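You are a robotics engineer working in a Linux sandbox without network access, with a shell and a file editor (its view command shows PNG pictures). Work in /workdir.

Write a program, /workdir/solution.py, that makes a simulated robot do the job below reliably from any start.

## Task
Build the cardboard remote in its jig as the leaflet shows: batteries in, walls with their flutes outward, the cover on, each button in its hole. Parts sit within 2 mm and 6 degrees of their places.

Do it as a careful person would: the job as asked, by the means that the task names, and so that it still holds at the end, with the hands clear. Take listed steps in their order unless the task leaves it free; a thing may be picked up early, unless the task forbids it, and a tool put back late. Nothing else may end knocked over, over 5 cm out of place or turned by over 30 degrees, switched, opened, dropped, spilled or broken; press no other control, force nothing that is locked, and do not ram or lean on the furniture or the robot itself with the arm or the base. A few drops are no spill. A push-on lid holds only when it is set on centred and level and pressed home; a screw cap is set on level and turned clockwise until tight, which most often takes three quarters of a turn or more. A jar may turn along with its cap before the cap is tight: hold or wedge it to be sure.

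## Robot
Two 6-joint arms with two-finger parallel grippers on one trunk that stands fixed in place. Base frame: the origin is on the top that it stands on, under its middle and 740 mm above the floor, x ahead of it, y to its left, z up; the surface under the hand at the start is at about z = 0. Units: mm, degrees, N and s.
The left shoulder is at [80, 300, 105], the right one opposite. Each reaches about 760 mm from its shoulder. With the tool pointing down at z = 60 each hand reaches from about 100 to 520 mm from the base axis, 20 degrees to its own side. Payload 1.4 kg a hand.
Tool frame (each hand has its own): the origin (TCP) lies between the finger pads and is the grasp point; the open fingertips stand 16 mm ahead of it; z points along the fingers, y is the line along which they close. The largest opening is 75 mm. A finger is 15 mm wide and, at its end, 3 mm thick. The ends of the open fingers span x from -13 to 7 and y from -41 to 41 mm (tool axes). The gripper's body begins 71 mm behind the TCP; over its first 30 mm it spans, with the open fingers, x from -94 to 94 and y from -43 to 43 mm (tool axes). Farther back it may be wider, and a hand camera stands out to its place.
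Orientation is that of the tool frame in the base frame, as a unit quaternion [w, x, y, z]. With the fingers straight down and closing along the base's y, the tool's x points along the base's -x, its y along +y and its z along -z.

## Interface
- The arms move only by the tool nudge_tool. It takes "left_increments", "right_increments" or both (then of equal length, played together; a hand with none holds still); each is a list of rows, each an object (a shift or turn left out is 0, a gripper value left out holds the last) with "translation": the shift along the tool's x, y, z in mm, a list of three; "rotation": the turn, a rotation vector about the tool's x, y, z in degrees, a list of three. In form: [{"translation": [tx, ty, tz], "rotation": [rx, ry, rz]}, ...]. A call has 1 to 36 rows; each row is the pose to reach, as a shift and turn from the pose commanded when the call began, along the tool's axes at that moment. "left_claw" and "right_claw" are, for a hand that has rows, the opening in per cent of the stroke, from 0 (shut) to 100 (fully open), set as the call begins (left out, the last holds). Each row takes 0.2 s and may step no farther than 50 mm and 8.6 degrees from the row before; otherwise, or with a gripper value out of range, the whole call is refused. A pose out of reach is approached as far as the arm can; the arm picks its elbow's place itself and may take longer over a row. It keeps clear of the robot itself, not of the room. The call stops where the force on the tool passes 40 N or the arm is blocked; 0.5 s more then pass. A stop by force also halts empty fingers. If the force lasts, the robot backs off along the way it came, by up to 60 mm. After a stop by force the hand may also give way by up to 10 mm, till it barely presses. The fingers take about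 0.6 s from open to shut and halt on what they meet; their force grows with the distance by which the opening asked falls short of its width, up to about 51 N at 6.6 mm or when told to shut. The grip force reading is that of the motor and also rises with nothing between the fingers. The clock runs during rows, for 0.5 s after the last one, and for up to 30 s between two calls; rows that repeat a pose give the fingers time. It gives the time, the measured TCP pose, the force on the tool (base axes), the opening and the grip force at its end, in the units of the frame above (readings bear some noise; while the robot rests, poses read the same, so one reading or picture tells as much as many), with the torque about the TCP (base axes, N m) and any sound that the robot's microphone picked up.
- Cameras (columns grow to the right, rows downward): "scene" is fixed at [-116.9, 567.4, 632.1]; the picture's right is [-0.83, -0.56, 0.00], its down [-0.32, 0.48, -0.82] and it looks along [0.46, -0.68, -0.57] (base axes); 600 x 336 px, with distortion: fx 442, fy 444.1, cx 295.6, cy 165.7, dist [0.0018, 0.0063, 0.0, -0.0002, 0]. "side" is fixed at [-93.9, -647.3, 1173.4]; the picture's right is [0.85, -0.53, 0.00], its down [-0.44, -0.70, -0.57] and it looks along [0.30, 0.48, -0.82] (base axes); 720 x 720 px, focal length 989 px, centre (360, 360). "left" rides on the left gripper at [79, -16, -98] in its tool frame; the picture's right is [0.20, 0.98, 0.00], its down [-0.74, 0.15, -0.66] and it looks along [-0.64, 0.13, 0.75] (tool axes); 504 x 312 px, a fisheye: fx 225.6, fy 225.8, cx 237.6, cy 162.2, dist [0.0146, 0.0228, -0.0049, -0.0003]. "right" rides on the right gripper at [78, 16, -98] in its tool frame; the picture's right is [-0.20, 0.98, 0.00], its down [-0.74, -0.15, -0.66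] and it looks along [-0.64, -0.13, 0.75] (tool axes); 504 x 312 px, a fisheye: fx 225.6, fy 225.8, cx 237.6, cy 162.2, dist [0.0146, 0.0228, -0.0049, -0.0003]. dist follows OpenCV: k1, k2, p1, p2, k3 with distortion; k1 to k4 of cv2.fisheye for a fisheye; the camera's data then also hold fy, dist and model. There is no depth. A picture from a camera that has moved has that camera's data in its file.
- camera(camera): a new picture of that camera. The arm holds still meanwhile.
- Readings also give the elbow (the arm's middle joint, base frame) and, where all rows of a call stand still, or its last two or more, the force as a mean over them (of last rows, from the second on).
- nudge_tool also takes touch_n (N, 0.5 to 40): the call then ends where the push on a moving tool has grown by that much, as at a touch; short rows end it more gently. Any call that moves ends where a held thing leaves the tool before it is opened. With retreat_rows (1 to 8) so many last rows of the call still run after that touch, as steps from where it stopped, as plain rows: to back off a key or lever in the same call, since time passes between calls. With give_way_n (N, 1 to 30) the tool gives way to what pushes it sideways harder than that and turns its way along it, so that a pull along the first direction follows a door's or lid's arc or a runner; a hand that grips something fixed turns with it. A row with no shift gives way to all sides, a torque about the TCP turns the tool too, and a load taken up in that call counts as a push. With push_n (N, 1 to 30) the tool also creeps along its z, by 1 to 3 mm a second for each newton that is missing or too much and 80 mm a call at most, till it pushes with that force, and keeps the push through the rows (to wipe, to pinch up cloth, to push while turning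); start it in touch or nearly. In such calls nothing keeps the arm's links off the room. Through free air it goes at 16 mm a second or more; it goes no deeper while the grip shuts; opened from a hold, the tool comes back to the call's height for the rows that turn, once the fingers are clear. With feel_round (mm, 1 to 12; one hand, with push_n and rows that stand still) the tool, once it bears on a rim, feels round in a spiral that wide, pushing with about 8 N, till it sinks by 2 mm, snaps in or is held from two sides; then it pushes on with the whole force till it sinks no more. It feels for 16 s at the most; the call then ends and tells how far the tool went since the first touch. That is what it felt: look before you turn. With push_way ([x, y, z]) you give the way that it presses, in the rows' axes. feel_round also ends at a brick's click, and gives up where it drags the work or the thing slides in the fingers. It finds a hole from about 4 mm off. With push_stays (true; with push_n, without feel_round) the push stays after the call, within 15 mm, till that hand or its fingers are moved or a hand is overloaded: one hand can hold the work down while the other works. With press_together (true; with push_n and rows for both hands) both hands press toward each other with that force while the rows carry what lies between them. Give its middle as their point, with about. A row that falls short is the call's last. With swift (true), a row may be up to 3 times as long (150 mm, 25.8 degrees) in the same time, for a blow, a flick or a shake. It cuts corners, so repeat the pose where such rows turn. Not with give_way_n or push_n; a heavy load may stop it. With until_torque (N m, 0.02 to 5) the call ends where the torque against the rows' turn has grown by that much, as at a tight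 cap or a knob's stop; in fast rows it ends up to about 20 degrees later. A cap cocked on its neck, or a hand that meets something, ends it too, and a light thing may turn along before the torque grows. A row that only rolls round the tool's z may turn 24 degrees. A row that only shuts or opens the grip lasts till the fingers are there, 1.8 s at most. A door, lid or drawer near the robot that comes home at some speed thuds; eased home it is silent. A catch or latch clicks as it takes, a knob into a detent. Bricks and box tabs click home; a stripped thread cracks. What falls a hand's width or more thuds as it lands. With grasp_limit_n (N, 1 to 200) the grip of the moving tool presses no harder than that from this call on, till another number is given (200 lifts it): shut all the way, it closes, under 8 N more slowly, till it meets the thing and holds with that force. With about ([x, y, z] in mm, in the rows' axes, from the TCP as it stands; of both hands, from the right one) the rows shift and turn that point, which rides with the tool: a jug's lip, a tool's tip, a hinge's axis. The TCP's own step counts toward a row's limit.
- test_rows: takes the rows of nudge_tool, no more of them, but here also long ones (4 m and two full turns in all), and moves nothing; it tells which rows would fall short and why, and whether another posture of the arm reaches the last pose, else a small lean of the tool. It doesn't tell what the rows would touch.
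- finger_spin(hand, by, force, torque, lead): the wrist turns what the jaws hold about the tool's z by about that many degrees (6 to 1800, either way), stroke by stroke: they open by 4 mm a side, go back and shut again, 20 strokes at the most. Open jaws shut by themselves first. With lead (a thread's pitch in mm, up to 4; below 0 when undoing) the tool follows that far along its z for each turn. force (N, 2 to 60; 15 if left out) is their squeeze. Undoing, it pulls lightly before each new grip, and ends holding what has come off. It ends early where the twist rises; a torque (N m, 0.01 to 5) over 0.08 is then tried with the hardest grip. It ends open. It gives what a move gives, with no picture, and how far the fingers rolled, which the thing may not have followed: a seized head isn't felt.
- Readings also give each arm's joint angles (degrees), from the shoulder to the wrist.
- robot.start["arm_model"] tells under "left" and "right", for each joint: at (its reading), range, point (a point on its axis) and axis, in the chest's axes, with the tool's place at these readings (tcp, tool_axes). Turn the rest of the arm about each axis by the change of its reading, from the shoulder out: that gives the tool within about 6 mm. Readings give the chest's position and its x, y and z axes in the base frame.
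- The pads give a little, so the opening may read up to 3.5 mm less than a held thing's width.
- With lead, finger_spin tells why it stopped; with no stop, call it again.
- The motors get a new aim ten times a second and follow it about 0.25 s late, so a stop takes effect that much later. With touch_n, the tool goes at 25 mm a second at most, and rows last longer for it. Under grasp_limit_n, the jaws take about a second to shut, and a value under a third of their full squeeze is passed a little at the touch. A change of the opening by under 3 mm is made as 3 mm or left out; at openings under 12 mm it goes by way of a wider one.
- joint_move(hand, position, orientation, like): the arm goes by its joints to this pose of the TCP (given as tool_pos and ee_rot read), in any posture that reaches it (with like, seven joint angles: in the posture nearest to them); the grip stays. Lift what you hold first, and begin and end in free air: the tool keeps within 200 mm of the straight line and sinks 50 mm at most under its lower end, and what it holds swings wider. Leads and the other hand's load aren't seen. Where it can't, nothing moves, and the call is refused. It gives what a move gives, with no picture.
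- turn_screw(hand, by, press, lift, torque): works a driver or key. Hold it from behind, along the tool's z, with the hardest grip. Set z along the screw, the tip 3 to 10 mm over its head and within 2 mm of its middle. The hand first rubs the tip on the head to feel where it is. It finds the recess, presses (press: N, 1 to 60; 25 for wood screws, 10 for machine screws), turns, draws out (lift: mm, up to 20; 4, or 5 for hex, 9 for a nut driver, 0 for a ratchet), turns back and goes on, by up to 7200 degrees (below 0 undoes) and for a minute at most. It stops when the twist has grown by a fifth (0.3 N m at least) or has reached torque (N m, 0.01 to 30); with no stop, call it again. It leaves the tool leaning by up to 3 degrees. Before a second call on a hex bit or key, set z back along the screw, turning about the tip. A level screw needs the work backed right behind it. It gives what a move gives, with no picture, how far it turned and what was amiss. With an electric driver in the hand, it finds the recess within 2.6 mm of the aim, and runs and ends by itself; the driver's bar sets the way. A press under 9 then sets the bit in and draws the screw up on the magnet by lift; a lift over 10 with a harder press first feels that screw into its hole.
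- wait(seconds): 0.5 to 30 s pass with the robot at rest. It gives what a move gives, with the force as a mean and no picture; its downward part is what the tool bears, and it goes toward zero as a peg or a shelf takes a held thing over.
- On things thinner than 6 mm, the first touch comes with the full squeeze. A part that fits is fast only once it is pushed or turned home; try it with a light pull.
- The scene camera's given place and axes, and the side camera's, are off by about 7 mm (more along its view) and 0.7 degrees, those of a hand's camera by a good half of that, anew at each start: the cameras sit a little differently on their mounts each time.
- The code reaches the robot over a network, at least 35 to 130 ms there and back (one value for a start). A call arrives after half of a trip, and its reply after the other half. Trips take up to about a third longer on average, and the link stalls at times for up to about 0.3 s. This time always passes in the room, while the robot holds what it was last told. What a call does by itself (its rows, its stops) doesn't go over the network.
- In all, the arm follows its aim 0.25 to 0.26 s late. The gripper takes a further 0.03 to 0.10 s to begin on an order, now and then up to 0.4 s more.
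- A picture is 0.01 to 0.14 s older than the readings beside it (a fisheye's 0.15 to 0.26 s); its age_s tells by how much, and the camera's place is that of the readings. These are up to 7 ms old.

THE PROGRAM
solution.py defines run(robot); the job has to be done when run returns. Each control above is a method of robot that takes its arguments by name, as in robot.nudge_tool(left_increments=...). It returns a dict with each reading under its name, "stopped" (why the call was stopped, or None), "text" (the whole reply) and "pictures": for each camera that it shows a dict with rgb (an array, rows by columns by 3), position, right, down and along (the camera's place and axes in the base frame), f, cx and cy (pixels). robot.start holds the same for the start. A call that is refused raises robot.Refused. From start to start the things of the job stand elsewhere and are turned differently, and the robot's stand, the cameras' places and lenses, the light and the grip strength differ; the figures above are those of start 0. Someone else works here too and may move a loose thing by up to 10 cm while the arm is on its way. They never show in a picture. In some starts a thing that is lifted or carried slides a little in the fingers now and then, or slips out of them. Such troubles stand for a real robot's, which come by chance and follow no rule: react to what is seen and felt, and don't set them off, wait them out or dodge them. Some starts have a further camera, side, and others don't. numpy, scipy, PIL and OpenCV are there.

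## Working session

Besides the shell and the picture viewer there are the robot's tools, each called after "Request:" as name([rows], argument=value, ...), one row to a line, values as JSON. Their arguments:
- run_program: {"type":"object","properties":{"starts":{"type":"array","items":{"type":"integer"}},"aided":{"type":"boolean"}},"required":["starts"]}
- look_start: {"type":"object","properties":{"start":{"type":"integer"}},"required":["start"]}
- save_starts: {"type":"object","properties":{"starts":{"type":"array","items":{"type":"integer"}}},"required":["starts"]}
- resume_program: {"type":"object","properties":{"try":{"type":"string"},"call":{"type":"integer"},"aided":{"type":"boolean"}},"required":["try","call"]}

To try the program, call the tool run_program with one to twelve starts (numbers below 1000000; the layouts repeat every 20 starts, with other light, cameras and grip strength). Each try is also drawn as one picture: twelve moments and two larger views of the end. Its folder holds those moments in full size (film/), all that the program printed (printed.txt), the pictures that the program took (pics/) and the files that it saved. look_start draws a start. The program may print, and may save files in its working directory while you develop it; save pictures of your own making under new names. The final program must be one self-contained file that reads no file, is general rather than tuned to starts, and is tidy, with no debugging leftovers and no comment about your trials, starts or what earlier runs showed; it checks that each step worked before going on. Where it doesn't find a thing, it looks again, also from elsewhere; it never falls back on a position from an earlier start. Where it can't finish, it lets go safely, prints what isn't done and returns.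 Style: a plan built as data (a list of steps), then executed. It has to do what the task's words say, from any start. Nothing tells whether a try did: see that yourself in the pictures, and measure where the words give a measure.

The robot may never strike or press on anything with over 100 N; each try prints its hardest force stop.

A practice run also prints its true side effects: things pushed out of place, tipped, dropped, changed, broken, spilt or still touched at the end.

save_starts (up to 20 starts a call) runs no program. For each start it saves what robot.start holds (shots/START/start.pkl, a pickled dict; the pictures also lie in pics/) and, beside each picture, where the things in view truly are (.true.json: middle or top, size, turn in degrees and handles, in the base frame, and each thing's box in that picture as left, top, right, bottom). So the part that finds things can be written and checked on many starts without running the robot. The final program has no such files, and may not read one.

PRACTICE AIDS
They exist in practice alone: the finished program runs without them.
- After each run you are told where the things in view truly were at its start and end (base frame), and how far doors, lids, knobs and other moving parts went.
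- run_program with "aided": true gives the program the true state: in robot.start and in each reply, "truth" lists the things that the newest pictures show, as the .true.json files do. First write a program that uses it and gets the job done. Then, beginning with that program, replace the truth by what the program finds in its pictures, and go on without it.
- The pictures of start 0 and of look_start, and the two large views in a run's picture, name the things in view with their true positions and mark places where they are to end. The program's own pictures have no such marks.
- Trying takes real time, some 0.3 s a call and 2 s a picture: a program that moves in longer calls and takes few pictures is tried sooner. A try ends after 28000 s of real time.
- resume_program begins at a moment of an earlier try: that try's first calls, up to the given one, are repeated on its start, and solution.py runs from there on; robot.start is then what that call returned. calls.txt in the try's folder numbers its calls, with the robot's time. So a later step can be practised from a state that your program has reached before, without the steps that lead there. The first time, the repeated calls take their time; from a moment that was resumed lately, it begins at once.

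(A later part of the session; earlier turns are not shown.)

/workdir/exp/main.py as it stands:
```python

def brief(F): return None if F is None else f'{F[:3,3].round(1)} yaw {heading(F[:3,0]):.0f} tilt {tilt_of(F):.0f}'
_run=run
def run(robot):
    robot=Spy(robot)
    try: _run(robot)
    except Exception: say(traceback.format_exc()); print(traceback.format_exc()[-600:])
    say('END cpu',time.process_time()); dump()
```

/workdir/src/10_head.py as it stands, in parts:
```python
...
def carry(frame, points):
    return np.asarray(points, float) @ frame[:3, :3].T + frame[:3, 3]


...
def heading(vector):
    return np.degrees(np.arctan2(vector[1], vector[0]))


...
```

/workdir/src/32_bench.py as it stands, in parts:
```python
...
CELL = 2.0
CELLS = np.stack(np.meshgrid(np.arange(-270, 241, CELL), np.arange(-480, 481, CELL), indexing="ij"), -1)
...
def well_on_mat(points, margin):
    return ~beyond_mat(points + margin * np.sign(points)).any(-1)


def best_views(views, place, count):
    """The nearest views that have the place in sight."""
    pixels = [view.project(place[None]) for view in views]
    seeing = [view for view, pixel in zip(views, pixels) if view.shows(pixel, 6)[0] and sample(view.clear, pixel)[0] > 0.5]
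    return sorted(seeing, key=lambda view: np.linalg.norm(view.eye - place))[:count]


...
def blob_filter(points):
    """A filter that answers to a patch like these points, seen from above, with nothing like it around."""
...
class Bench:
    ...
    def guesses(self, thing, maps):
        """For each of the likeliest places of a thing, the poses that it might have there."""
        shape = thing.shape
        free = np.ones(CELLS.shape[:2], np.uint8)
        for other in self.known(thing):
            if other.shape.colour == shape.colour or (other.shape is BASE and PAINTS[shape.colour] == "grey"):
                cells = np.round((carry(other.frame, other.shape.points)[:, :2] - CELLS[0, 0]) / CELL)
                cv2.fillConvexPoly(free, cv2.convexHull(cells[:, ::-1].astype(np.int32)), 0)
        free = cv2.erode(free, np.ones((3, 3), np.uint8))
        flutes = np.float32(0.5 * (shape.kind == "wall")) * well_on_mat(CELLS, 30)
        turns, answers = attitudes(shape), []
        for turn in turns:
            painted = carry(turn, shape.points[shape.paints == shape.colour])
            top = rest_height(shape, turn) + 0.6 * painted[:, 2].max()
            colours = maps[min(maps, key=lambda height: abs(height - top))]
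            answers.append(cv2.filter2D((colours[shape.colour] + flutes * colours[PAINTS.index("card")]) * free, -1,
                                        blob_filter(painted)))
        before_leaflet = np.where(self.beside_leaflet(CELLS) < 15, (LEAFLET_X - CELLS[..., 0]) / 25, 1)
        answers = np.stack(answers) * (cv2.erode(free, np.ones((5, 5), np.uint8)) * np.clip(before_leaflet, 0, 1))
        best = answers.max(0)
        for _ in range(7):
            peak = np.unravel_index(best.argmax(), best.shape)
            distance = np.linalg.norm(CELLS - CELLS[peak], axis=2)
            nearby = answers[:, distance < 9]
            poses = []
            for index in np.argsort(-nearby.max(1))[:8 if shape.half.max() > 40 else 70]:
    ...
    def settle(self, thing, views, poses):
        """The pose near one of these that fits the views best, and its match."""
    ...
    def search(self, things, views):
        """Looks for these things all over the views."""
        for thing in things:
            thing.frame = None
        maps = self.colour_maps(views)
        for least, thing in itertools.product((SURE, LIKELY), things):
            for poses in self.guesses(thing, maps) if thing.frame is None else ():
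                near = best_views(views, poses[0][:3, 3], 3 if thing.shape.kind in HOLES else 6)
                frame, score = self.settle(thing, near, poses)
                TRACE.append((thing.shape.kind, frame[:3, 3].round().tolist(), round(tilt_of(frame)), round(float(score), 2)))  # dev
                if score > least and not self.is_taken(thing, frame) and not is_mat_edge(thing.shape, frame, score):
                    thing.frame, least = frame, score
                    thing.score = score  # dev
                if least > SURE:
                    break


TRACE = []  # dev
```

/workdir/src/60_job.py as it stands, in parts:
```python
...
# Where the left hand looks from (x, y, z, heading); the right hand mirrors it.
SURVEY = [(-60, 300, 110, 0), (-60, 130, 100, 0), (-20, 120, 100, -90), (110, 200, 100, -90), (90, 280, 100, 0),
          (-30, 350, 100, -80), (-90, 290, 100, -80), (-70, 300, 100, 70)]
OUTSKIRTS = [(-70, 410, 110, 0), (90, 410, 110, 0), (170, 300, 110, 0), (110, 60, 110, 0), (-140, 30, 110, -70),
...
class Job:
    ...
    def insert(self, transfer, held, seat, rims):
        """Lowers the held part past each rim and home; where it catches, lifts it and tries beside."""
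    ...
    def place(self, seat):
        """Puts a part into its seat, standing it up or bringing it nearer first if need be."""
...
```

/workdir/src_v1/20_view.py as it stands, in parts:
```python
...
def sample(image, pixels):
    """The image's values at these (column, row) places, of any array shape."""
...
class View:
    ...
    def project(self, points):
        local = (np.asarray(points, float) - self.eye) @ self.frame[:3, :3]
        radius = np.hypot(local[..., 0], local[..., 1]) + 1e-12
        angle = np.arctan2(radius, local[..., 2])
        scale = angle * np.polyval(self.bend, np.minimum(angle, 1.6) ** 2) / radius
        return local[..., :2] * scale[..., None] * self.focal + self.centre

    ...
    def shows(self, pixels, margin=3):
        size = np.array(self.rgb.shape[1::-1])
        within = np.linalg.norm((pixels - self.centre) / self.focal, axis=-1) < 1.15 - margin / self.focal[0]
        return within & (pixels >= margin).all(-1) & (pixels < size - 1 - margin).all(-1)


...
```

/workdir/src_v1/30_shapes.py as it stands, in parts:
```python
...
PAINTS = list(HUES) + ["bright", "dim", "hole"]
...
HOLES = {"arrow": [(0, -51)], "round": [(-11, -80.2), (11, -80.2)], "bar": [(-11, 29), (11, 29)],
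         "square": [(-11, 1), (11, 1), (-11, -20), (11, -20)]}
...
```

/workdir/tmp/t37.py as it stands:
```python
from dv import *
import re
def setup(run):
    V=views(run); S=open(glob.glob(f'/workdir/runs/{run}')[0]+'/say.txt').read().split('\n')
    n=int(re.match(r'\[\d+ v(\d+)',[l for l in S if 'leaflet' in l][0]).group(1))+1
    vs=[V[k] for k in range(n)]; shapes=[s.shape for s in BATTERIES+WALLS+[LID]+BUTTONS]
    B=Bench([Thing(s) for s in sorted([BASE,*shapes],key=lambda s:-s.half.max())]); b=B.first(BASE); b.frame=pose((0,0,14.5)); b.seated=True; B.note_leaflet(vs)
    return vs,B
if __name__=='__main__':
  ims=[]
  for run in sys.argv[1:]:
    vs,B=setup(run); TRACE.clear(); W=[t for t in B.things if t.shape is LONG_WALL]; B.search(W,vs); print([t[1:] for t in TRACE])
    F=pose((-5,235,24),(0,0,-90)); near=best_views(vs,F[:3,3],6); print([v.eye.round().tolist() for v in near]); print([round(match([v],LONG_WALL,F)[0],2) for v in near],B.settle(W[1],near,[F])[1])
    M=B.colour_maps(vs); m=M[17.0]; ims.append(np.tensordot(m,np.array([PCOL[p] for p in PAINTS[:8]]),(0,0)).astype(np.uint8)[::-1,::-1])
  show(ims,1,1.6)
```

```bash
cd /workdir && grep "REL\|measure cover\|MEND.*wall\|TROUB\|Error" runs/017_start109/say.txt | sed 's/  */ /g' | cut -c1-120; python - <<'E'
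import sys; sys.path.insert(0,'tmp'); from sub import *
sub('src/32_bench.py',[('''def best_views(views, place, count):
    """The nearest views that have the place in sight."""
    pixels = [view.project(place[None]) for view in views]
    seeing = [view for view, pixel in zip(views, pixels) if view.shows(pixel, 6)[0] and sample(view.clear, pixel)[0] > 0.5]
    return sorted(seeing, key=lambda view: np.linalg.norm(view.eye - place))[:count]
''','''def best_views(views, shape, frame):
    """The nearest views that have a good part of the shape in sight."""
    pixels = [view.project(carry(frame, shape.points)) for view in views]
    seeing = [view for view, pixel in zip(views, pixels) if (view.shows(pixel) * sample(view.clear, pixel)).mean() > 0.35]
    return sorted(seeing, key=lambda view: np.linalg.norm(view.eye - frame[:3, 3]))[:3 if shape.kind in HOLES else 7]
'''),
("near = best_views(views, poses[0][:3, 3], 3 if thing.shape.kind in HOLES else 6)\n                frame, score = self.settle(thing, near, poses)","frame, score = self.settle(thing, best_views(views, thing.shape, poses[0]), poses)"),
('''        flutes = np.float32(0.5 * (shape.kind == "wall")) * well_on_mat(CELLS, 30)
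''','''        inside = well_on_mat(CELLS, np.array([25, 10]))
'''),
('''            answers.append(cv2.filter2D((colours[shape.colour] + flutes * colours[PAINTS.index("card")]) * free, -1,
                                        blob_filter(painted)))
''','''            answers.append(cv2.filter2D(colours[shape.colour] * free, -1, blob_filter(painted)))
            if shape.kind == "wall":
                answers[-1] += 0.7 * cv2.filter2D((colours[shape.colour] + colours[PAINTS.index("card")]) * free * inside,
                                                  -1, blob_filter(carry(turn, shape.points * (1, 2.5, 1))))
'''),
('''                cells = np.round((carry(other.frame, other.shape.points)[:, :2] - CELLS[0, 0]) / CELL)
''','''                points = other.shape.points * (1, 4 if other.shape.kind == "wall" else 1, 1)
                cells = np.round((carry(other.frame, points)[:, :2] - CELLS[0, 0]) / CELL)
''')])
sub('src/60_job.py',[("(110, 200, 100, -90), (90, 280, 100, 0),\n          (-30, 350, 100, -80),","(110, 200, 100, -90), (90, 280, 100, 0),\n          (50, 280, 100, -90), (-30, 350, 100, -80),")])
E
cd tmp; cat > t39.py <<'E'
from t37 import *
import time
for run in sys.argv[1:]:
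    vs,B=setup(run); TRACE.clear(); t0=time.time(); B.search([t for t in B.things if not t.seated],vs)
    print(run,len(vs),round(time.time()-t0),len(TRACE),' '.join(f"{t.frame[:3,3].round(1)}{heading(t.frame[:3,0]):.1f}/{t.score:.2f}" if t.frame is not None else 'NONE' for t in B.things if t.shape.kind=='wall'),'|',' '.join(f"{t.shape.kind[:2]}{t.score:.2f}" if t.frame is not None else 'NONE'+t.shape.kind for t in B.things[1:] if t.shape.kind!='wall' and (t.frame is None or t.score<0.5)))
E
python t39.py 016_start131 016_start139 016_start127 012_start102 012_start103 > p1.txt & python t39.py 012_start108 012_start110 012_start114 012_start118 011_start100 > p2.txt; wait; cat p1.txt p2.txt | sed 's/  */ /g'
```

```text
[49 v16 t990] REL 0 [ 0.21 -0.12 0.05] [ 4.18 0.11 -0.13] [-0.03 -0.06 0.03]
[67 v25 t1016] REL 1 [-0.13 0.01 0.16] [-0.02 -2.92 0.07] [-0.01 2.69 -0.11]
[97 v39 t1061] REL 2 [-0.12 -0.38 -0.11] [-0.14 0.38 0.04] [-0.03 -0.3 -0.02]
[114 v48 t1085] REL 0 [ 0.28 -0.02 0.06] [-0.07 0.26 -0.02] [ 0. -0.29 -0.01]
[134 v58 t1112] REL 1 [-0.27 3.21 0.02] [-0.1 -0.02 -0.01] [ 0. -2.88 0.08]
[165 v73 t1159] REL 2 [-0.1 -0.08 -0.06] [ 0.23 -0.14 -0.71] [-0.01 -0.04 0.02]
[184 v83 t1187] REL 0 [-0.04 0.48 0.05] [-0.05 -0.21 -0.02] [-0.01 -0.05 0. ]
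[204 v93 t1215] REL 1 [-0.31 0.32 -0.06] [ 0.05 0.06 -0.03] [-0.03 -0.12 0.07]
[227 v104 t1250] REL 2 [-0.1 0.53 0.15] [ 0.09 -0.45 -0.1 ] [-0.01 -0.06 0.01]
[250 v116 t1283] REL 0 [ 0.28 -0.34 0.18] [ 0.03 -0.01 -0.07] [ 0.03 -0.49 -0.03]
[276 v129 t1321] REL 1 [0.17 0.04 0.1 ] [-0.07 0.04 0.01] [-0.02 -0.32 -0. ]
[311 v146 t1375] REL 2 [-0.13 -0.15 -0.1 ] [-0.02 -0.01 0.02] [-0.03 -0.03 0. ]
[328 v155 t1399] REL 0 [-0.08 -0.27 -0.01] [ 4.23 -0.05 -0.11] [0.03 0.08 0.03]
[363 v172 t1454] REL 1 [-0.69 2.08 -0.11] [ 0.04 -3.46 0.17] [ 0. -0.15 -0.02]
[390 v185 t1494] REL 2 [-0.12 -0.08 0.14] [-0.23 0.1 -0.14] [ 0.01 -0.36 0. ]
[413 v197 t1528] REL 0 [ 0.14 -0.18 -0.09] [-0.08 0.24 -0.02] [-0.01 -0.58 -0.04]
[435 v208 t1560] REL 1 [ 0.28 0.12 -0.01] [-0.03 0.12 -0.01] [ 0.01 -0.18 0.05]
[458 v219 t1594] REL 2 [-0.02 0.41 -0.04] [-0.1 0.03 -0.02] [-0.04 -0.07 0.04]
[466 v223 t1605] measure cover [-0.03 0.48 -0.24 0.15 0.05 0. ] 0.63
016_start131 15 18 29 [ 59.8 235.2 23.9]90.0/0.74 [ -4.9 235.2 24.4]-90.0/0.31 [-84.9 309.7 23.8]179.4/0.52 [-85.1 250.2 23.8]0.9/0.48 | ba0.00
016_start139 14 20 43 [ 59.6 235.1 24.1]90.0/0.62 [ -4.7 235.2 24.4]-90.0/0.29 [-85.2 250.3 24.1]1.2/0.45 [-84.8 309.8 23.7]178.7/0.39 | ba0.00
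016_start127 16 13 18 [ 59.8 235. 23.9]90.0/0.66 [ -4.6 235.1 24. ]-90.0/0.55 [-84.9 309.9 23.7]178.8/0.53 [-85. 250.1 23.9]4.3/0.50 | ba0.00 sq0.43
012_start102 16 13 17 [ 59.8 235.1 23.9]90.0/0.74 [ -4.8 235. 24.1]-90.0/0.55 [-85. 309.6 23.9]179.4/0.59 [-85. 250.1 23.9]0.9/0.57 | ba0.00
012_start103 16 15 18 [ 59.8 235.2 23.9]89.9/0.73 [ -4.8 234.8 24.1]-90.0/0.61 [-85. 309.7 23.9]179.3/0.55 [-85. 250.2 23.8]0.6/0.59 | ba0.00
012_start108 16 15 31 [ 59.8 235.1 23.9]90.0/0.75 [ -4.7 234.9 24. ]-90.0/0.52 [-85. 309.7 23.8]179.6/0.51 [-85.1 250.2 23.9]0.6/0.49 | ba0.00 ar0.36
012_start110 16 13 18 [ 59.8 235.2 23.9]90.0/0.68 [ -4.8 235.2 24.1]-90.0/0.65 [-84.9 309.7 23.8]179.5/0.52 [-85. 250.2 23.8]0.5/0.55 | ba0.00 ro0.44
012_start114 16 13 17 [ 59.9 235.1 23.8]89.9/0.73 [ -4.7 234.9 24. ]-90.0/0.56 [-84.9 309.7 24. ]179.6/0.54 [-85.1 250.1 23.9]0.9/0.43 | ba0.00
012_start118 16 13 17 [ 59.8 235.2 23.9]90.0/0.69 [ -4.7 235.2 24.1]-90.0/0.51 [-84.9 309.8 23.8]178.8/0.48 [-85.1 250.2 24. ]0.8/0.44 | ba0.00 sq0.48 sq0.44
011_start100 16 12 17 [ 59.8 235.2 23.9]90.0/0.75 [ -4.9 235.1 24. ]-90.0/0.58 [-85. 309.7 23.9]179.5/0.59 [-85. 250.2 23.9]0.6/0.57 | ba0.00
```

```bash
cd /workdir && ls && wc -l src/*.py && cat build.sh
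```

```text
build.sh
exp
pics
runs
shots
solution.py
src
src_v1
start0
tmp
   86 src/10_head.py
  262 src/20_view.py
  227 src/30_shapes.py
  237 src/32_bench.py
  305 src/40_arm.py
  165 src/50_grips.py
  440 src/60_job.py
   50 src/70_plan.py
 1772 total
#!/bin/bash
cd /workdir
if [ "$1" = final ]; then cat src/*.py | grep -v '# dev$' > solution.py; else cat src/*.py exp/devlog.py exp/main.py $1 > solution.py; fi
python -c "import solution"
```

```bash
cd /workdir && cat src/10_head.py src/20_view.py src/30_shapes.py
```

```text
"""Builds the cardboard remote in its jig.

Lengths are in mm and angles in degrees. Poses are 4 x 4 matrices. Unless said otherwise they are
given in the kit's frame: its origin is on the table under the jig's middle, x points toward the
leaflet and y toward the battery end. The grid on the cutting mat tells each hand camera where it
truly is in that frame, which the joints' readings alone do not.
"""
import contextlib
import functools
import itertools
from typing import NamedTuple

import cv2
import numpy as np
from scipy import ndimage
from scipy.spatial.transform import Rotation

MAT_Z = 8.0
MAT_X = (-170.0, 130.0)
MAT_Y = (-350.0, 350.0)
GRID = 20.0
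TIP = 16.0


class Trouble(Exception):
    """A step did not work out."""


# ---------------------------------------------------------------- poses

def pose(place=(0, 0, 0), turn=(0, 0, 0)):
    """The pose at a place, turned by a rotation vector."""
    result = np.eye(4)
    result[:3, :3] = cv2.Rodrigues(np.radians(np.asarray(turn, float)))[0]
    result[:3, 3] = place
    return result


def turn_of(matrix):
    return Rotation.from_matrix(matrix[:3, :3]).as_rotvec(degrees=True)


def inverse(frame):
    result = np.eye(4)
    result[:3, :3] = frame[:3, :3].T
    result[:3, 3] = -frame[:3, :3].T @ frame[:3, 3]
    return result


def carry(frame, points):
    return np.asarray(points, float) @ frame[:3, :3].T + frame[:3, 3]


def moved(frame, shift=(0, 0, 0), turn=None):
    """The pose shifted, and turned about its own origin, along the outer frame's axes."""
    result = frame.copy() if turn is None else pose(turn=turn) @ frame
    result[:3, 3] = frame[:3, 3] + shift
    return result


def raised(frame, height):
    return moved(frame, (0, 0, height))


def gap(goal, frame):
    """The shift and turn that bring a pose to the goal, as moved takes them."""
    return np.r_[goal[:3, 3] - frame[:3, 3], turn_of(goal[:3, :3] @ frame[:3, :3].T)]


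def tool_pose(place, yaw, lean=0.0):
    """Fingers down, the camera looking along the heading yaw, the fingers leaning that way."""
    return pose(place, (0, 0, yaw)) @ pose(turn=(0, 180 - lean, 0))


def heading(vector):
    return np.degrees(np.arctan2(vector[1], vector[0]))


def wrapped(angle, period=360.0):
    return (angle + period / 2) % period - period / 2


def unit(vectors):
    return vectors / (np.linalg.norm(vectors, axis=-1, keepdims=True) + 1e-12)


# ---------------------------------------------------------------- pictures

def sample(image, pixels):
    """The image's values at these (column, row) places, of any array shape."""
    flat = np.asarray(pixels, np.float32).reshape(-1, 2)
    padded = np.zeros((-(-len(flat) // 1024) * 1024, 2), np.float32)
    padded[:len(flat)] = flat
    values = cv2.remap(image, padded.reshape(-1, 1024, 2), None, cv2.INTER_LINEAR,
                       borderMode=cv2.BORDER_REPLICATE)
    return values.reshape(len(padded), -1)[:len(flat)].reshape(pixels.shape[:-1] + image.shape[2:])


class View:
    """A hand camera's picture and the pose that it was taken from."""

    def __init__(self, picture, frame):
        self.rgb = np.asarray(picture["rgb"], np.float32)
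        self.focal = np.array([picture["f"], picture.get("fy", picture["f"])], float)
        self.centre = np.array([picture["cx"], picture["cy"]], float)
        self.bend = np.r_[np.asarray(picture["dist"], float)[3::-1], 1.0]
        self.frame = frame
        self.on_grid = False
        self.clear = self.paints = None

    @property
    def eye(self):
        return self.frame[:3, 3]

    def project(self, points):
        local = (np.asarray(points, float) - self.eye) @ self.frame[:3, :3]
        radius = np.hypot(local[..., 0], local[..., 1]) + 1e-12
        angle = np.arctan2(radius, local[..., 2])
        scale = angle * np.polyval(self.bend, np.minimum(angle, 1.6) ** 2) / radius
        return local[..., :2] * scale[..., None] * self.focal + self.centre

    def rays(self, pixels):
        """Unit vectors through these pixels, in the camera's axes."""
        flat = (np.asarray(pixels, float) - self.centre) / self.focal
        radius = np.hypot(flat[..., 0], flat[..., 1]) + 1e-12
        angle = radius
        for _ in range(8):
            angle = radius / np.polyval(self.bend, angle ** 2)
        return np.concatenate([flat * (np.sin(angle) / radius)[..., None], np.cos(angle)[..., None]], -1)

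    def ground(self, pixels, height):
        """Where the rays through these pixels meet the level plane at that height."""
        rays = self.rays(pixels) @ self.frame[:3, :3].T
        return self.eye + rays * ((height - self.eye[2]) / np.minimum(rays[..., 2:], -1e-3))

    def shows(self, pixels, margin=3):
        size = np.array(self.rgb.shape[1::-1])
        within = np.linalg.norm((pixels - self.centre) / self.focal, axis=-1) < 1.15 - margin / self.focal[0]
        return within & (pixels >= margin).all(-1) & (pixels < size - 1 - margin).all(-1)


def mat_green(rgb):
    red, green, blue = np.moveaxis(rgb, -1, 0)
    return (green > 1.3 * red) & (green > 0.95 * blue) & (blue > 0.95 * red) & (green > 20)


def grid_points(view):
    """Points on the mat's lines: their rays, the normals of the lines' planes, and weights."""
    green = mat_green(cv2.GaussianBlur(view.rgb, (0, 0), 1.0))
    green = cv2.erode(green.astype(np.uint8), np.ones((5, 5), np.uint8)) > 0
    light = np.log(view.rgb.sum(2) + 30)
    dx, dy, dxx, dxy, dyy = (ndimage.gaussian_filter(light, 1.1, order=order, truncate=5)
                             for order in ((0, 1), (1, 0), (0, 2), (1, 1), (2, 0)))
    crest = green * np.maximum(-(dxx + dyy), 0)
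    angle = 0.5 * np.arctan2(-cv2.GaussianBlur(2 * dxy * crest, (0, 0), 2.0),
                             -cv2.GaussianBlur((dxx - dyy) * crest, (0, 0), 2.0))
    nx, ny = np.cos(angle), np.sin(angle)
    curve = dxx * nx * nx + 2 * dxy * nx * ny + dyy * ny * ny
    offset = -(dx * nx + dy * ny) / np.minimum(curve, -1e-6)
    found = green & (curve < -0.012) & (np.abs(offset) < 0.55) & (np.abs(dxx + dyy - curve) < -0.5 * curve)
    across = np.stack([nx[found], ny[found]], 1)
    pixels = np.argwhere(found)[:, ::-1] + across * offset[found][:, None]
    rays = view.rays(pixels)
    planes = unit(np.cross(rays, view.rays(pixels + 0.5 * across[:, ::-1] * (-1, 1))))
    steep = rays @ view.frame[2, :3] < -0.4
    return rays[steep], planes[steep], np.minimum(-curve[found][steep] / 0.04, 1.0)


def square_to_grid(planes, weights, frame):
    """The camera's pose turned so that the seen lines run along x and y."""
    for scale in (0.12, 0.08, 0.06, 0.05, 0.04, 0.04):
        normals = planes @ frame[:3, :3].T
        ways = np.eye(3)[(np.abs(normals[:, 1]) < np.abs(normals[:, 0])).astype(int)]
        error = (normals * ways).sum(1)
        slope = np.cross(normals, ways)
        weighted = slope.T * weights / (1 + (error / scale) ** 2) ** 2
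        frame = moved(frame, turn=-np.degrees(np.linalg.solve(weighted @ slope + np.eye(3), weighted @ error)))
    return frame


def lock_to_grid(rays, planes, weights, frame, focal):
    """The nearest camera pose that lays the points on the grid, and how many of them lie on it."""
    rows = np.arange(len(rays))
    normals = planes @ frame[:3, :3].T
    axis = (np.abs(normals[:, 0]) < np.abs(normals[:, 1])).astype(int)
    weights = weights * (np.abs(normals[rows, 1 - axis]) < 0.2)
    ways = rays @ frame[:3, :3].T
    heights = frame[2, 3] - MAT_Z + np.arange(-20.0, 21.0)
    waves = weights * ways[:, 2] ** 8 * np.exp(-2j * np.pi / GRID * heights[:, None] * ways[rows, axis] / ways[:, 2])
    sums = np.stack([waves[:, axis == a].sum(1) for a in (0, 1)], 1)
    best = np.abs(sums).sum(1).argmax()
    shift = wrapped(GRID / 2 - np.angle(sums[best]) / (2 * np.pi) * GRID - frame[:2, 3], GRID)
    frame = moved(frame, (*shift, heights[best] + MAT_Z - frame[2, 3]))
    for scale, power in zip((3, 3, 2.5, 2, 2, 1.5, 1.2, 1, 0.7, 0.5, 0.5, 0.5), (12, 10, 8, 6, 4, 3, 2, 1, 0, 0, 0, 0)):
        ways = rays @ frame[:3, :3].T
        start, height = frame[axis, 3], frame[2, 3] - MAT_Z
        lines = (np.floor((start - height * ways[rows, axis] / ways[:, 2]) / GRID) + 0.5) * GRID
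        sheets, by_place = np.zeros_like(ways), np.zeros_like(ways)
        sheets[rows, axis], sheets[:, 2] = height, lines - start
        by_place[rows, axis], by_place[:, 2] = -ways[:, 2], ways[rows, axis]
        to_pixels = focal / np.linalg.norm(sheets, axis=1)
        error = (sheets * ways).sum(1) * to_pixels
        slope = np.hstack([by_place, np.radians(np.cross(ways, sheets))]) * to_pixels[:, None]
        weighted = slope.T * weights * np.abs(ways[:, 2]) ** power / (1 + (error / scale) ** 2) ** 2
        step = -np.linalg.solve(weighted @ slope + 1e-3 * np.eye(6), weighted @ error)
        frame = moved(frame, step[:3], step[3:])
    on_line = (np.abs(error) < 0.7) & (weights > 0)
    return frame, min(on_line[axis == 0].sum(), on_line[axis == 1].sum()), on_line.sum() / max((weights > 0).sum(), 1)


def place_by_grid(view, yaws=(0,)):
    """Corrects the view's pose by the mat's grid, up to whole squares, if enough of it shows."""
    rays, planes, weights = grid_points(view)
    if len(rays) < 200:
        return
    starts = [square_to_grid(planes, weights, moved(view.frame, turn=(0, 0, yaw))) for yaw in yaws]
    best = 0.62
    for start in starts + [view.frame]:
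        frame, count, share = lock_to_grid(rays, planes, weights, start, view.focal[0])
        if count > 80 and share > best:
            view.frame, view.on_grid, best = frame, True, share
        if best > 0.85:
            break


def place_on_mat(view):
    """Shifts a view that is locked to the grid by whole squares, so that mat and red pad lie right, if it can tell."""
    xs, ys = np.meshgrid(np.arange(-400, 401, 10.0), np.arange(-400, 401, 10.0))
    cells = np.stack([xs.ravel(), ys.ravel()], 1) + np.round(view.eye[:2] / 10) * 10 + 5
    pixels = view.project(np.c_[cells, np.full(len(cells), MAT_Z)])
    seen = view.shows(pixels) & (sample(view.clear, pixels) > 0.5)
    cells, rgb = cells[seen], sample(cv2.GaussianBlur(view.rgb, (0, 0), 1.0), pixels[seen])
    green = mat_green(rgb)
    red = (rgb[:, 0] > 2.0 * rgb[:, 1]) & (rgb[:, 0] > 50)
    scores = {}
    for shift in itertools.product(np.arange(-240, 241, GRID), np.arange(-400, 401, GRID)):
        x, y = (cells + shift).T
        mat = (x > MAT_X[0]) & (x < MAT_X[1]) & (y > MAT_Y[0]) & (y < MAT_Y[1])
        base = (np.abs(x) < 30) & (np.abs(y) < 110)
        scores[shift] = (2 * (green & mat & ~base).sum() - (~green & mat & ~base).sum() + (red & base).sum())
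    rival, shift = sorted(scores, key=scores.get)[-2:]
    sure = scores[shift] > max(green.sum(), 150, scores[rival] + 25)
    if sure:
        view.frame = moved(view.frame, (*shift, 0))
    return sure


# ---------------------------------------------------------------- the hand as its camera sees it

MOUNTS = {"left": pose((78.7, -16.2, -97.85), (-34.335, -27.958, 74.71)),
          "right": pose((78.7, 16.2, -97.85), (-29.505, -36.24, 96.81))}

# A finger's outline in the tool's frame, y counted from its pad: the back edge, the tip, the outer front edge.
FINGER_OUTLINE = np.array([
    (-47.0, 2.09, -30.0), (-35.3, 1.3, -17.0), (-22.4, 0.34, -3.0), (-13.72, 0.06, 7.0), (-4.8, 0.0, 16.07),
    (5.31, 0.05, 16.03), (6.07, 2.48, 16.0), (5.95, 4.64, 5.0), (5.67, 6.69, -6.13), (6.12, 8.37, -13.81),
    (5.84, 14.66, -28.0), (5.96, 20.49, -42.17)])
# Its sections: z, the back edge's x, the pad's y and the outer face's y.
FINGER_SECTIONS = np.array([(16, -5, 0, 2.6), (5, -16, 0, 4.7), (-14, -33, 1, 8.5), (-30, -47, 2, 15.5),
                            (-48, -78, 3, 24), (-71, -94, 3, 30)], float)
FINGER_FRONT = 6.0


def finger_points(width, step):
    """Points along both fingers' outlines, the outlines' directions there, and each point's side."""
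    points, ways, sides = [], [], []
    for side in (1, -1):
        corners = (FINGER_OUTLINE + (0, width / 2, 0)) * (1, side, 1)
        for start, end in zip(corners[:-1], corners[1:]):
            count = max(2, int(np.linalg.norm(end - start) / step))
            points += [start + (end - start) * (k + 0.5) / count for k in range(count)]
            ways += [unit(end - start)] * count
            sides += [side] * count
    return np.array(points), np.array(ways), np.array(sides)


def edge_normals(view, points, ways):
    pixels = view.project(points)
    return pixels, unit(view.project(points + 0.1 * ways) - pixels)[..., ::-1] * (1, -1)


def peak_offsets(strength, preference, offsets):
    """For each row, the offset of the peak that is preferred most, and its strength."""
    inner = strength[:, 2:-2]
    is_peak = (inner >= strength[:, 1:-3]) & (inner > strength[:, 3:-1])
    score = np.where(is_peak, preference[:, 2:-2], -np.inf)
    rows, best = np.arange(len(strength)), score.argmax(1) + 2
    before, top, after = (strength[rows, best + k] for k in (-2, 0, 2))
    shift = np.clip(0.5 * (before - after) / np.minimum(before - 2 * top + after, -1e-9), -0.5, 0.5)
    return offsets[best] + 2 * (offsets[1] - offsets[0]) * shift, top * is_peak.any(1)


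def find_mount(hand, shots):
    """The camera's pose on the hand, from (picture, opening) pairs, and the share of outline that fits."""
    views = [View(picture, MOUNTS[hand]) for picture, _ in shots]
    greys = [cv2.GaussianBlur(view.rgb.max(2), (0, 0), 0.6) for view in views]
    outlines = [finger_points(width, 1.5) for _, width in shots]

    def outline(index, change):
        points, ways, sides = outlines[index]
        views[index].frame = moved(MOUNTS[hand], change[:3], change[3:])
        pixels, normals = edge_normals(views[index], points, ways)
        return pixels, normals * sides[:, None]

    change = np.zeros(6)
    for spacing in (2.0, 1.0):
        shifts = spacing * np.array(list(itertools.product(range(-6, 7), repeat=3)))
        score = np.zeros(len(shifts))
        for index, grey in enumerate(greys):
            light = np.log(cv2.GaussianBlur(grey, (0, 0), 1.5) + 20)
            normals = outline(index, change)[1]
            pixels = views[index].project(outlines[index][0] - shifts[:, None])
            score += np.minimum(sample(light, pixels + 2.5 * normals) - sample(light, pixels - 2.5 * normals), 0.5).sum(1)
        change[:3] += shifts[score.argmax()]
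    prior = np.array([4, 4, 4, 0.25, 0.25, 0.25]) ** -2.0
    for reach in (4, 3, 2, 2, 2):
        offsets = np.arange(-reach - 2, reach + 2.01, 0.25)
        normal, pull, fits = np.diag(prior), -prior * change, []
        for index, grey in enumerate(greys):
            pixels, normals = outline(index, change)
            profile = sample(grey, pixels[:, None] + normals[:, None] * offsets[:, None])
            rise = profile[:, 12:-4] - profile[:, 4:-12]
            error, strength = peak_offsets(rise, rise / (profile[:, :-16] + 15), offsets[8:-8])
            slope = np.stack([((outline(index, change + 0.01 * e)[0] - pixels) * normals).sum(1) / 0.01
                              for e in np.eye(6)], 1)
            weighted = slope.T * (strength > 10) / (1 + (4 * error / reach) ** 2) ** 2 / 0.4 ** 2
            normal, pull = normal + weighted @ slope, pull + weighted @ error
            fits.append((strength > 10) & (np.abs(error) < 0.6))
        change += np.linalg.solve(normal, pull)
    return moved(MOUNTS[hand], change[:3], change[3:]), np.concatenate(fits).mean()


def finger_pieces(width):
    """Both fingers as convex pieces, each given by its corners in the tool's frame."""
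    rings = [[(x, y + width / 2, z) for x in (back, FINGER_FRONT) for y in (pad, outer)]
             for z, back, pad, outer in FINGER_SECTIONS]
    return [np.array(lower + upper) * (1, side, 1) for side in (1, -1) for lower, upper in zip(rings[:-1], rings[1:])]


def clear_of_hand(view, tool, width):
    """A mask of the pixels that the hand does not cover."""
    mask = np.ones(view.rgb.shape[:2], np.uint8)
    palm = np.array(list(itertools.product((-60, 8), np.linspace(-70, 70, 9), (-62, -90))))
    for corners in finger_pieces(width) + [palm]:
        cv2.fillConvexPoly(mask, cv2.convexHull(np.round(view.project(carry(tool, corners))).astype(np.int32)), 0)
    return cv2.erode(mask, np.ones((3, 3), np.uint8)).astype(np.float32)


# ---------------------------------------------------------------- what the parts look like

# Each colour as log(red / green) and log(blue / green), under light in which the mat has the first one.
HUES = {"mat": (-0.61, -0.24), "card": (0.19, -0.39), "red": (0.85, -0.1), "orange": (0.58, -0.9),
        "yellow": (0.1, -1.05), "green": (-0.85, -0.62), "blue": (-0.58, 0.5), "grey": (0.0, 0.03)}
PAINTS = list(HUES) + ["bright", "dim", "hole"]


def paint_maps(view):
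    """For each paint, how much each pixel looks like it."""
    if view.paints is None:
        soft = cv2.GaussianBlur(view.rgb, (0, 0), 0.7)
        green = mat_green(soft)
        light = np.log(soft + 4)
        cast = np.median(light[green], 0) if green.sum() > 2000 else np.array([HUES["mat"][0], 0, HUES["mat"][1]])
        hue = (light - cast)[..., ::2] - (light - cast)[..., 1:2] + HUES["mat"]
        hue = np.clip(hue, (-1.1, -1.2), (1.0, 0.7)).astype(np.float32)
        likeness = np.stack([np.exp(-((hue - np.float32(centre)) ** 2).sum(2) / 0.08) for centre in HUES.values()])
        maps = dict(zip(HUES, likeness / (likeness.sum(0) + 1e-4)))
        level = np.log(view.rgb.mean(2) + 15)
        maps.update(bright=2.5 * level, dim=-2.5 * level, hole=-0.7 * maps["grey"] - 0.7 * level)
        view.paints = np.stack([maps[paint] for paint in PAINTS])
    return view.paints


def paint_at(view, pixels, paints):
    maps = paint_maps(view)
    rows = np.clip(pixels[..., 1], 0, maps.shape[1] - 1) + paints * maps.shape[1]
    return sample(maps.reshape(-1, maps.shape[2]), np.stack([pixels[..., 0], rows], -1))


def oblong(length, width, centre=(0, 0)):
    return np.array([(1, 1), (-1, 1), (-1, -1), (1, -1)]) * (length / 2, width / 2) + centre


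def disc(diameter, centre=(0, 0), corners=16):
    angles = np.arange(corners) * 2 * np.pi / corners
    return 0.505 * diameter * np.c_[np.cos(angles), np.sin(angles)] + centre


def pointers(inner, outer, width, count):
    corners = np.array([(outer, 0, 0), (inner, width / 2, 0), (inner, -width / 2, 0)])
    return [carry(pose(turn=(0, 0, 360 * k / count)), corners)[:, :2] for k in range(count)]


def level_faces(outlines, height, paint):
    return [(np.c_[outline, np.full(len(outline), height)], paint) for outline in outlines]


def prism(outline, levels, paints, top=None):
    """The faces of an upright prism that is painted in layers."""
    faces = level_faces([outline[::-1]], levels[0], "card")
    for low, high, paint in zip(levels[:-1], levels[1:], paints):
        for start, end in zip(outline, np.roll(outline, -1, 0)):
            faces.append((np.array([(*start, low), (*end, low), (*end, high), (*start, high)]), paint))
    return faces + level_faces([outline], levels[-1], top or paints[-1])


class Shape:
    """A kind of part: its painted faces about its middle, its main colour, and the turn after which it looks the same."""

    def __init__(self, kind, faces, colour, period=360):
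        self.kind, self.colour, self.period = kind, PAINTS.index(colour), period
        corners = np.concatenate([face for face, _ in faces])
        self.half = np.abs(corners).max(0)
        step = 2.0 + self.half.max() / 40
        rings = [np.concatenate([np.linspace(start, end, int(np.linalg.norm(end - start) / step) + 1, endpoint=False)
                                 for start, end in zip(face, np.roll(face, -1, 0))]) for face, _ in faces]
        counts = [len(ring) for ring in rings]
        self.rings = np.split(np.arange(sum(counts)), np.cumsum(counts)[:-1])
        self.points = np.concatenate(rings)
        self.next = np.concatenate([np.roll(ring, -1) for ring in self.rings])
        self.paints = np.repeat([PAINTS.index(paint) for _, paint in faces], counts)
        self.normals = np.repeat([unit(np.cross(face[1] - face[0], face[2] - face[1])) for face, _ in faces], counts, 0)

    def depth(self, frame):
        """How far the part reaches below its middle."""
        down = np.abs(frame[2, :3]) * self.half
        if self.kind in ("round", "arrow"):
            return np.hypot(down[0], down[1]) + down[2]
        return down[0] + np.hypot(down[1], down[2]) if self.kind == "battery" else down.sum()


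def button(kind, outline, colour, period, marks=()):
    faces = prism(outline, (-10, 2.0, 10), ("card", colour))
    for outlines, paint in marks:
        faces += level_faces(outlines, 10, paint)
    return Shape(kind, faces, colour, period)


def wall(length):
    """A wall without its tabs; its flutes face -y."""
    faces = prism(oblong(length, 4.0), (-8, 8), ("card",))
    faces[1] = (faces[1][0], "red")
    return Shape("wall", faces, "red")


HOLES = {"arrow": [(0, -51)], "round": [(-11, -80.2), (11, -80.2)], "bar": [(-11, 29), (11, 29)],
         "square": [(-11, 1), (11, 1), (-11, -20), (11, -20)]}
TABS = 6.0
BASE_Z = 14.5

BASE = Shape("base", level_faces([oblong(58, 210)], 0, "grey")
             + level_faces([oblong(4.8, 30, (x, y)) for x in (-24.3, 24.3) for y in (-60, 60)]
                           + [oblong(24, 4.8, (0, y)) for y in (-100.3, 100.3)], 0, "hole")
             + prism(oblong(41, 142.5, (0, -25.2)), (0, 6.7), ("card",), "red"), "red")
COVER = Shape("cover", prism(oblong(58, 210.2), (-2.2, 2.2), ("card",), "grey")
              + level_faces([disc(30.8, at, 32) for at in HOLES["arrow"]] + [disc(14.8, at) for at in HOLES["round"]]
                            + [oblong(13.8, 13.8, at) for at in HOLES["square"]]
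                            + [oblong(12.8, 26.8, at) for at in HOLES["bar"]], 2.2, "hole")
              + level_faces([oblong(23.5, 30, (0, 75.7))], 2.2, "bright"), "grey")
BATTERY = Shape("battery", [(carry(pose(turn=(0, 90, 0)), face), paint)
                            for face, paint in prism(disc(10.4), (-22, 11, 22), ("blue", "grey"))], "blue")
LONG_WALL, SHORT_WALL = wall(204.6), wall(43.0)
ARROW = button("arrow", disc(30, corners=24), "grey", 90,
               [(pointers(8.3, 13.4, 6, 4) + [disc(11)], "bright"), ([disc(7.8)], "dim")])
BAR = button("bar", oblong(26, 12), "grey", 180, [(pointers(4.7, 10.4, 6.4, 2), "bright")])
WHITE_ROUND = button("round", disc(14), "grey", 15, [([disc(7.4)], "dim"), ([disc(3.8)], "bright")])
RED_ROUND = button("round", disc(14), "red", 15, [([disc(7.4)], "bright"), ([disc(3.8)], "dim")])
SQUARES = {colour: button("square", oblong(13, 13), colour, 90) for colour in ("blue", "yellow", "green", "orange")}


# ---------------------------------------------------------------- fitting a shape to pictures

def hidden_by(boxes, points, eye):
    """Which points lie behind or in one of these (pose, half size) boxes."""
    hidden = np.zeros(len(points), bool)
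    for frame, half in boxes:
        starts = carry(inverse(frame), points)
        ways = carry(inverse(frame), eye) - starts + 1e-9
        near, far = np.sort([(-half - starts) / ways, (half - starts) / ways], 0)
        hidden |= np.maximum(near.max(1), 0) + 1e-3 < far.min(1)
    return hidden


class Outline:
    """The borders between a shape's paints as a view should show them."""

    def __init__(self, view, shape, frame, boxes=()):
        self.view = view
        corners = carry(frame, shape.points)
        pixels = view.project(corners)
        facing = ((view.eye - corners) * (shape.normals @ frame[:3, :3].T)).sum(1) > 0
        origin = pixels.min(0) - 4
        drawing = np.zeros((2 * (pixels.max(0) + 4 - origin)).astype(int)[::-1], np.uint8)
        fine = np.round(32 * (pixels - origin)).astype(np.int32)
        for ring in shape.rings:
            if facing[ring[0]]:
                cv2.fillPoly(drawing, [fine[ring]], int(shape.paints[ring[0]]), shift=4)
        along = pixels[shape.next] - pixels
        points, pixels = (corners + corners[shape.next]) / 2, pixels + along / 2
        inward = unit(along)[:, ::-1] * (1, -1)
        inner, outer = (drawing[tuple(np.round(2 * (pixels + step * inward - origin)).astype(int).T[::-1])]
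                        for step in (1.5, -1.5))
        border = facing & (inner == shape.paints) & (outer != shape.paints)
        kept = border & view.shows(pixels) & ~hidden_by(boxes, points, view.eye)
        kept &= sample(view.clear, pixels) > 0.99
        lengths = np.linalg.norm(along, axis=1)
        self.share = lengths[kept].sum() / (lengths[border].sum() + 1e-9)
        self.points, self.pixels, self.inward = points[kept], pixels[kept], inward[kept]
        self.paints, self.lengths = shape.paints[kept], lengths[kept]

    def flow(self):
        """How each pixel moves per mm along x, y and z."""
        return 10 * (self.view.project(self.points + 0.1 * np.eye(3)[:, None]) - self.view.project(self.points))

    def contrast(self, pixels):
        """How much more of its paint there is inside each border than outside, were it at these pixels."""
        sides = np.stack([pixels + 1.5 * self.inward, pixels - 1.5 * self.inward])
        inner, outer = paint_at(self.view, sides, self.paints)
        step = np.abs(np.subtract(*paint_at(self.view, sides, PAINTS.index("bright"))))
        by_light = np.where(self.paints < len(HUES), 0.6 * inner * outer * np.minimum(step, 1), 0)
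        return np.clip(inner - outer + by_light, -1, 1)

    def offsets(self, reach):
        """How far inward the picture's nearest fitting edge lies, and how well it fits."""
        steps = np.arange(-reach - 1.5, reach + 1.6, 0.5)
        tracks = self.pixels + steps[:, None, None] * self.inward
        colours = sample(self.view.rgb, tracks)
        strength = ndimage.gaussian_filter1d(np.linalg.norm(colours[2:] - colours[:-2], axis=2), 1.0, axis=0)
        fitness = np.maximum(self.contrast(tracks[1:-1]), 0) + 0.1
        liking = fitness * np.sqrt(strength) * np.exp(-0.7 * (steps[1:-1, None] / reach) ** 2)
        offsets, strength = peak_offsets(strength.T, liking.T, steps[1:-1])
        fitness = np.maximum(self.contrast(self.pixels + offsets[:, None] * self.inward), 0) + 0.1
        return offsets, fitness * np.minimum(strength / 10, 1)


def outlines(views, shape, frame, boxes):
    found = [Outline(view, shape, frame, boxes) for view in views]
    return [outline for outline in found if len(outline.points) > 2]


def match(views, shape, frame, boxes=(), shifts=((0, 0, 0),)):
    """How well the views show the shape at this pose, about 0 to 0.8, for each of these small shifts."""
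    total, length = np.zeros(len(shifts)), 20.0
    for outline in outlines(views, shape, frame, boxes):
        total += outline.contrast(outline.pixels + np.tensordot(shifts, outline.flow(), 1)) @ outline.lengths
        length += outline.lengths.sum()
    return total / length


def colour_match(views, shape, frame):
    """Like match, by the borders of the shape's main colour alone."""
    total, length = 0.0, 20.0
    for outline in outlines(views, shape, frame, ()):
        lengths = outline.lengths * (outline.paints == shape.colour)
        total, length = total + outline.contrast(outline.pixels) @ lengths, length + lengths.sum()
    return total / length


def fit(views, shape, guess, spread, boxes=(), start=None):
    """The pose near the guess that the views show, and its match. The spread says how far off the guess may be."""
    frame = guess if start is None else start
    prior = np.diag(np.array(spread, float) ** -2) if np.ndim(spread) == 1 else np.linalg.inv(spread @ spread.T)
    for reach in (4, 3, 3, 2, 2, 1.5):
        normal, pull = prior.copy(), prior @ gap(guess, frame)
        for outline in outlines(views, shape, frame, boxes):
            offsets, fitness = outline.offsets(reach)
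            by_shift = (outline.flow() * outline.inward).sum(2).T
            slope = np.c_[by_shift, np.radians(np.cross(outline.points - frame[:3, 3], by_shift))]
            weighted = slope.T * outline.lengths * fitness / (1 + (1.5 * offsets / reach) ** 2) ** 2
            normal, pull = normal + weighted @ slope, pull + weighted @ offsets
        step = np.linalg.solve(normal, pull)
        frame = moved(frame, step[:3], step[3:])
    return frame, match(views, shape, frame, boxes)[0]
```

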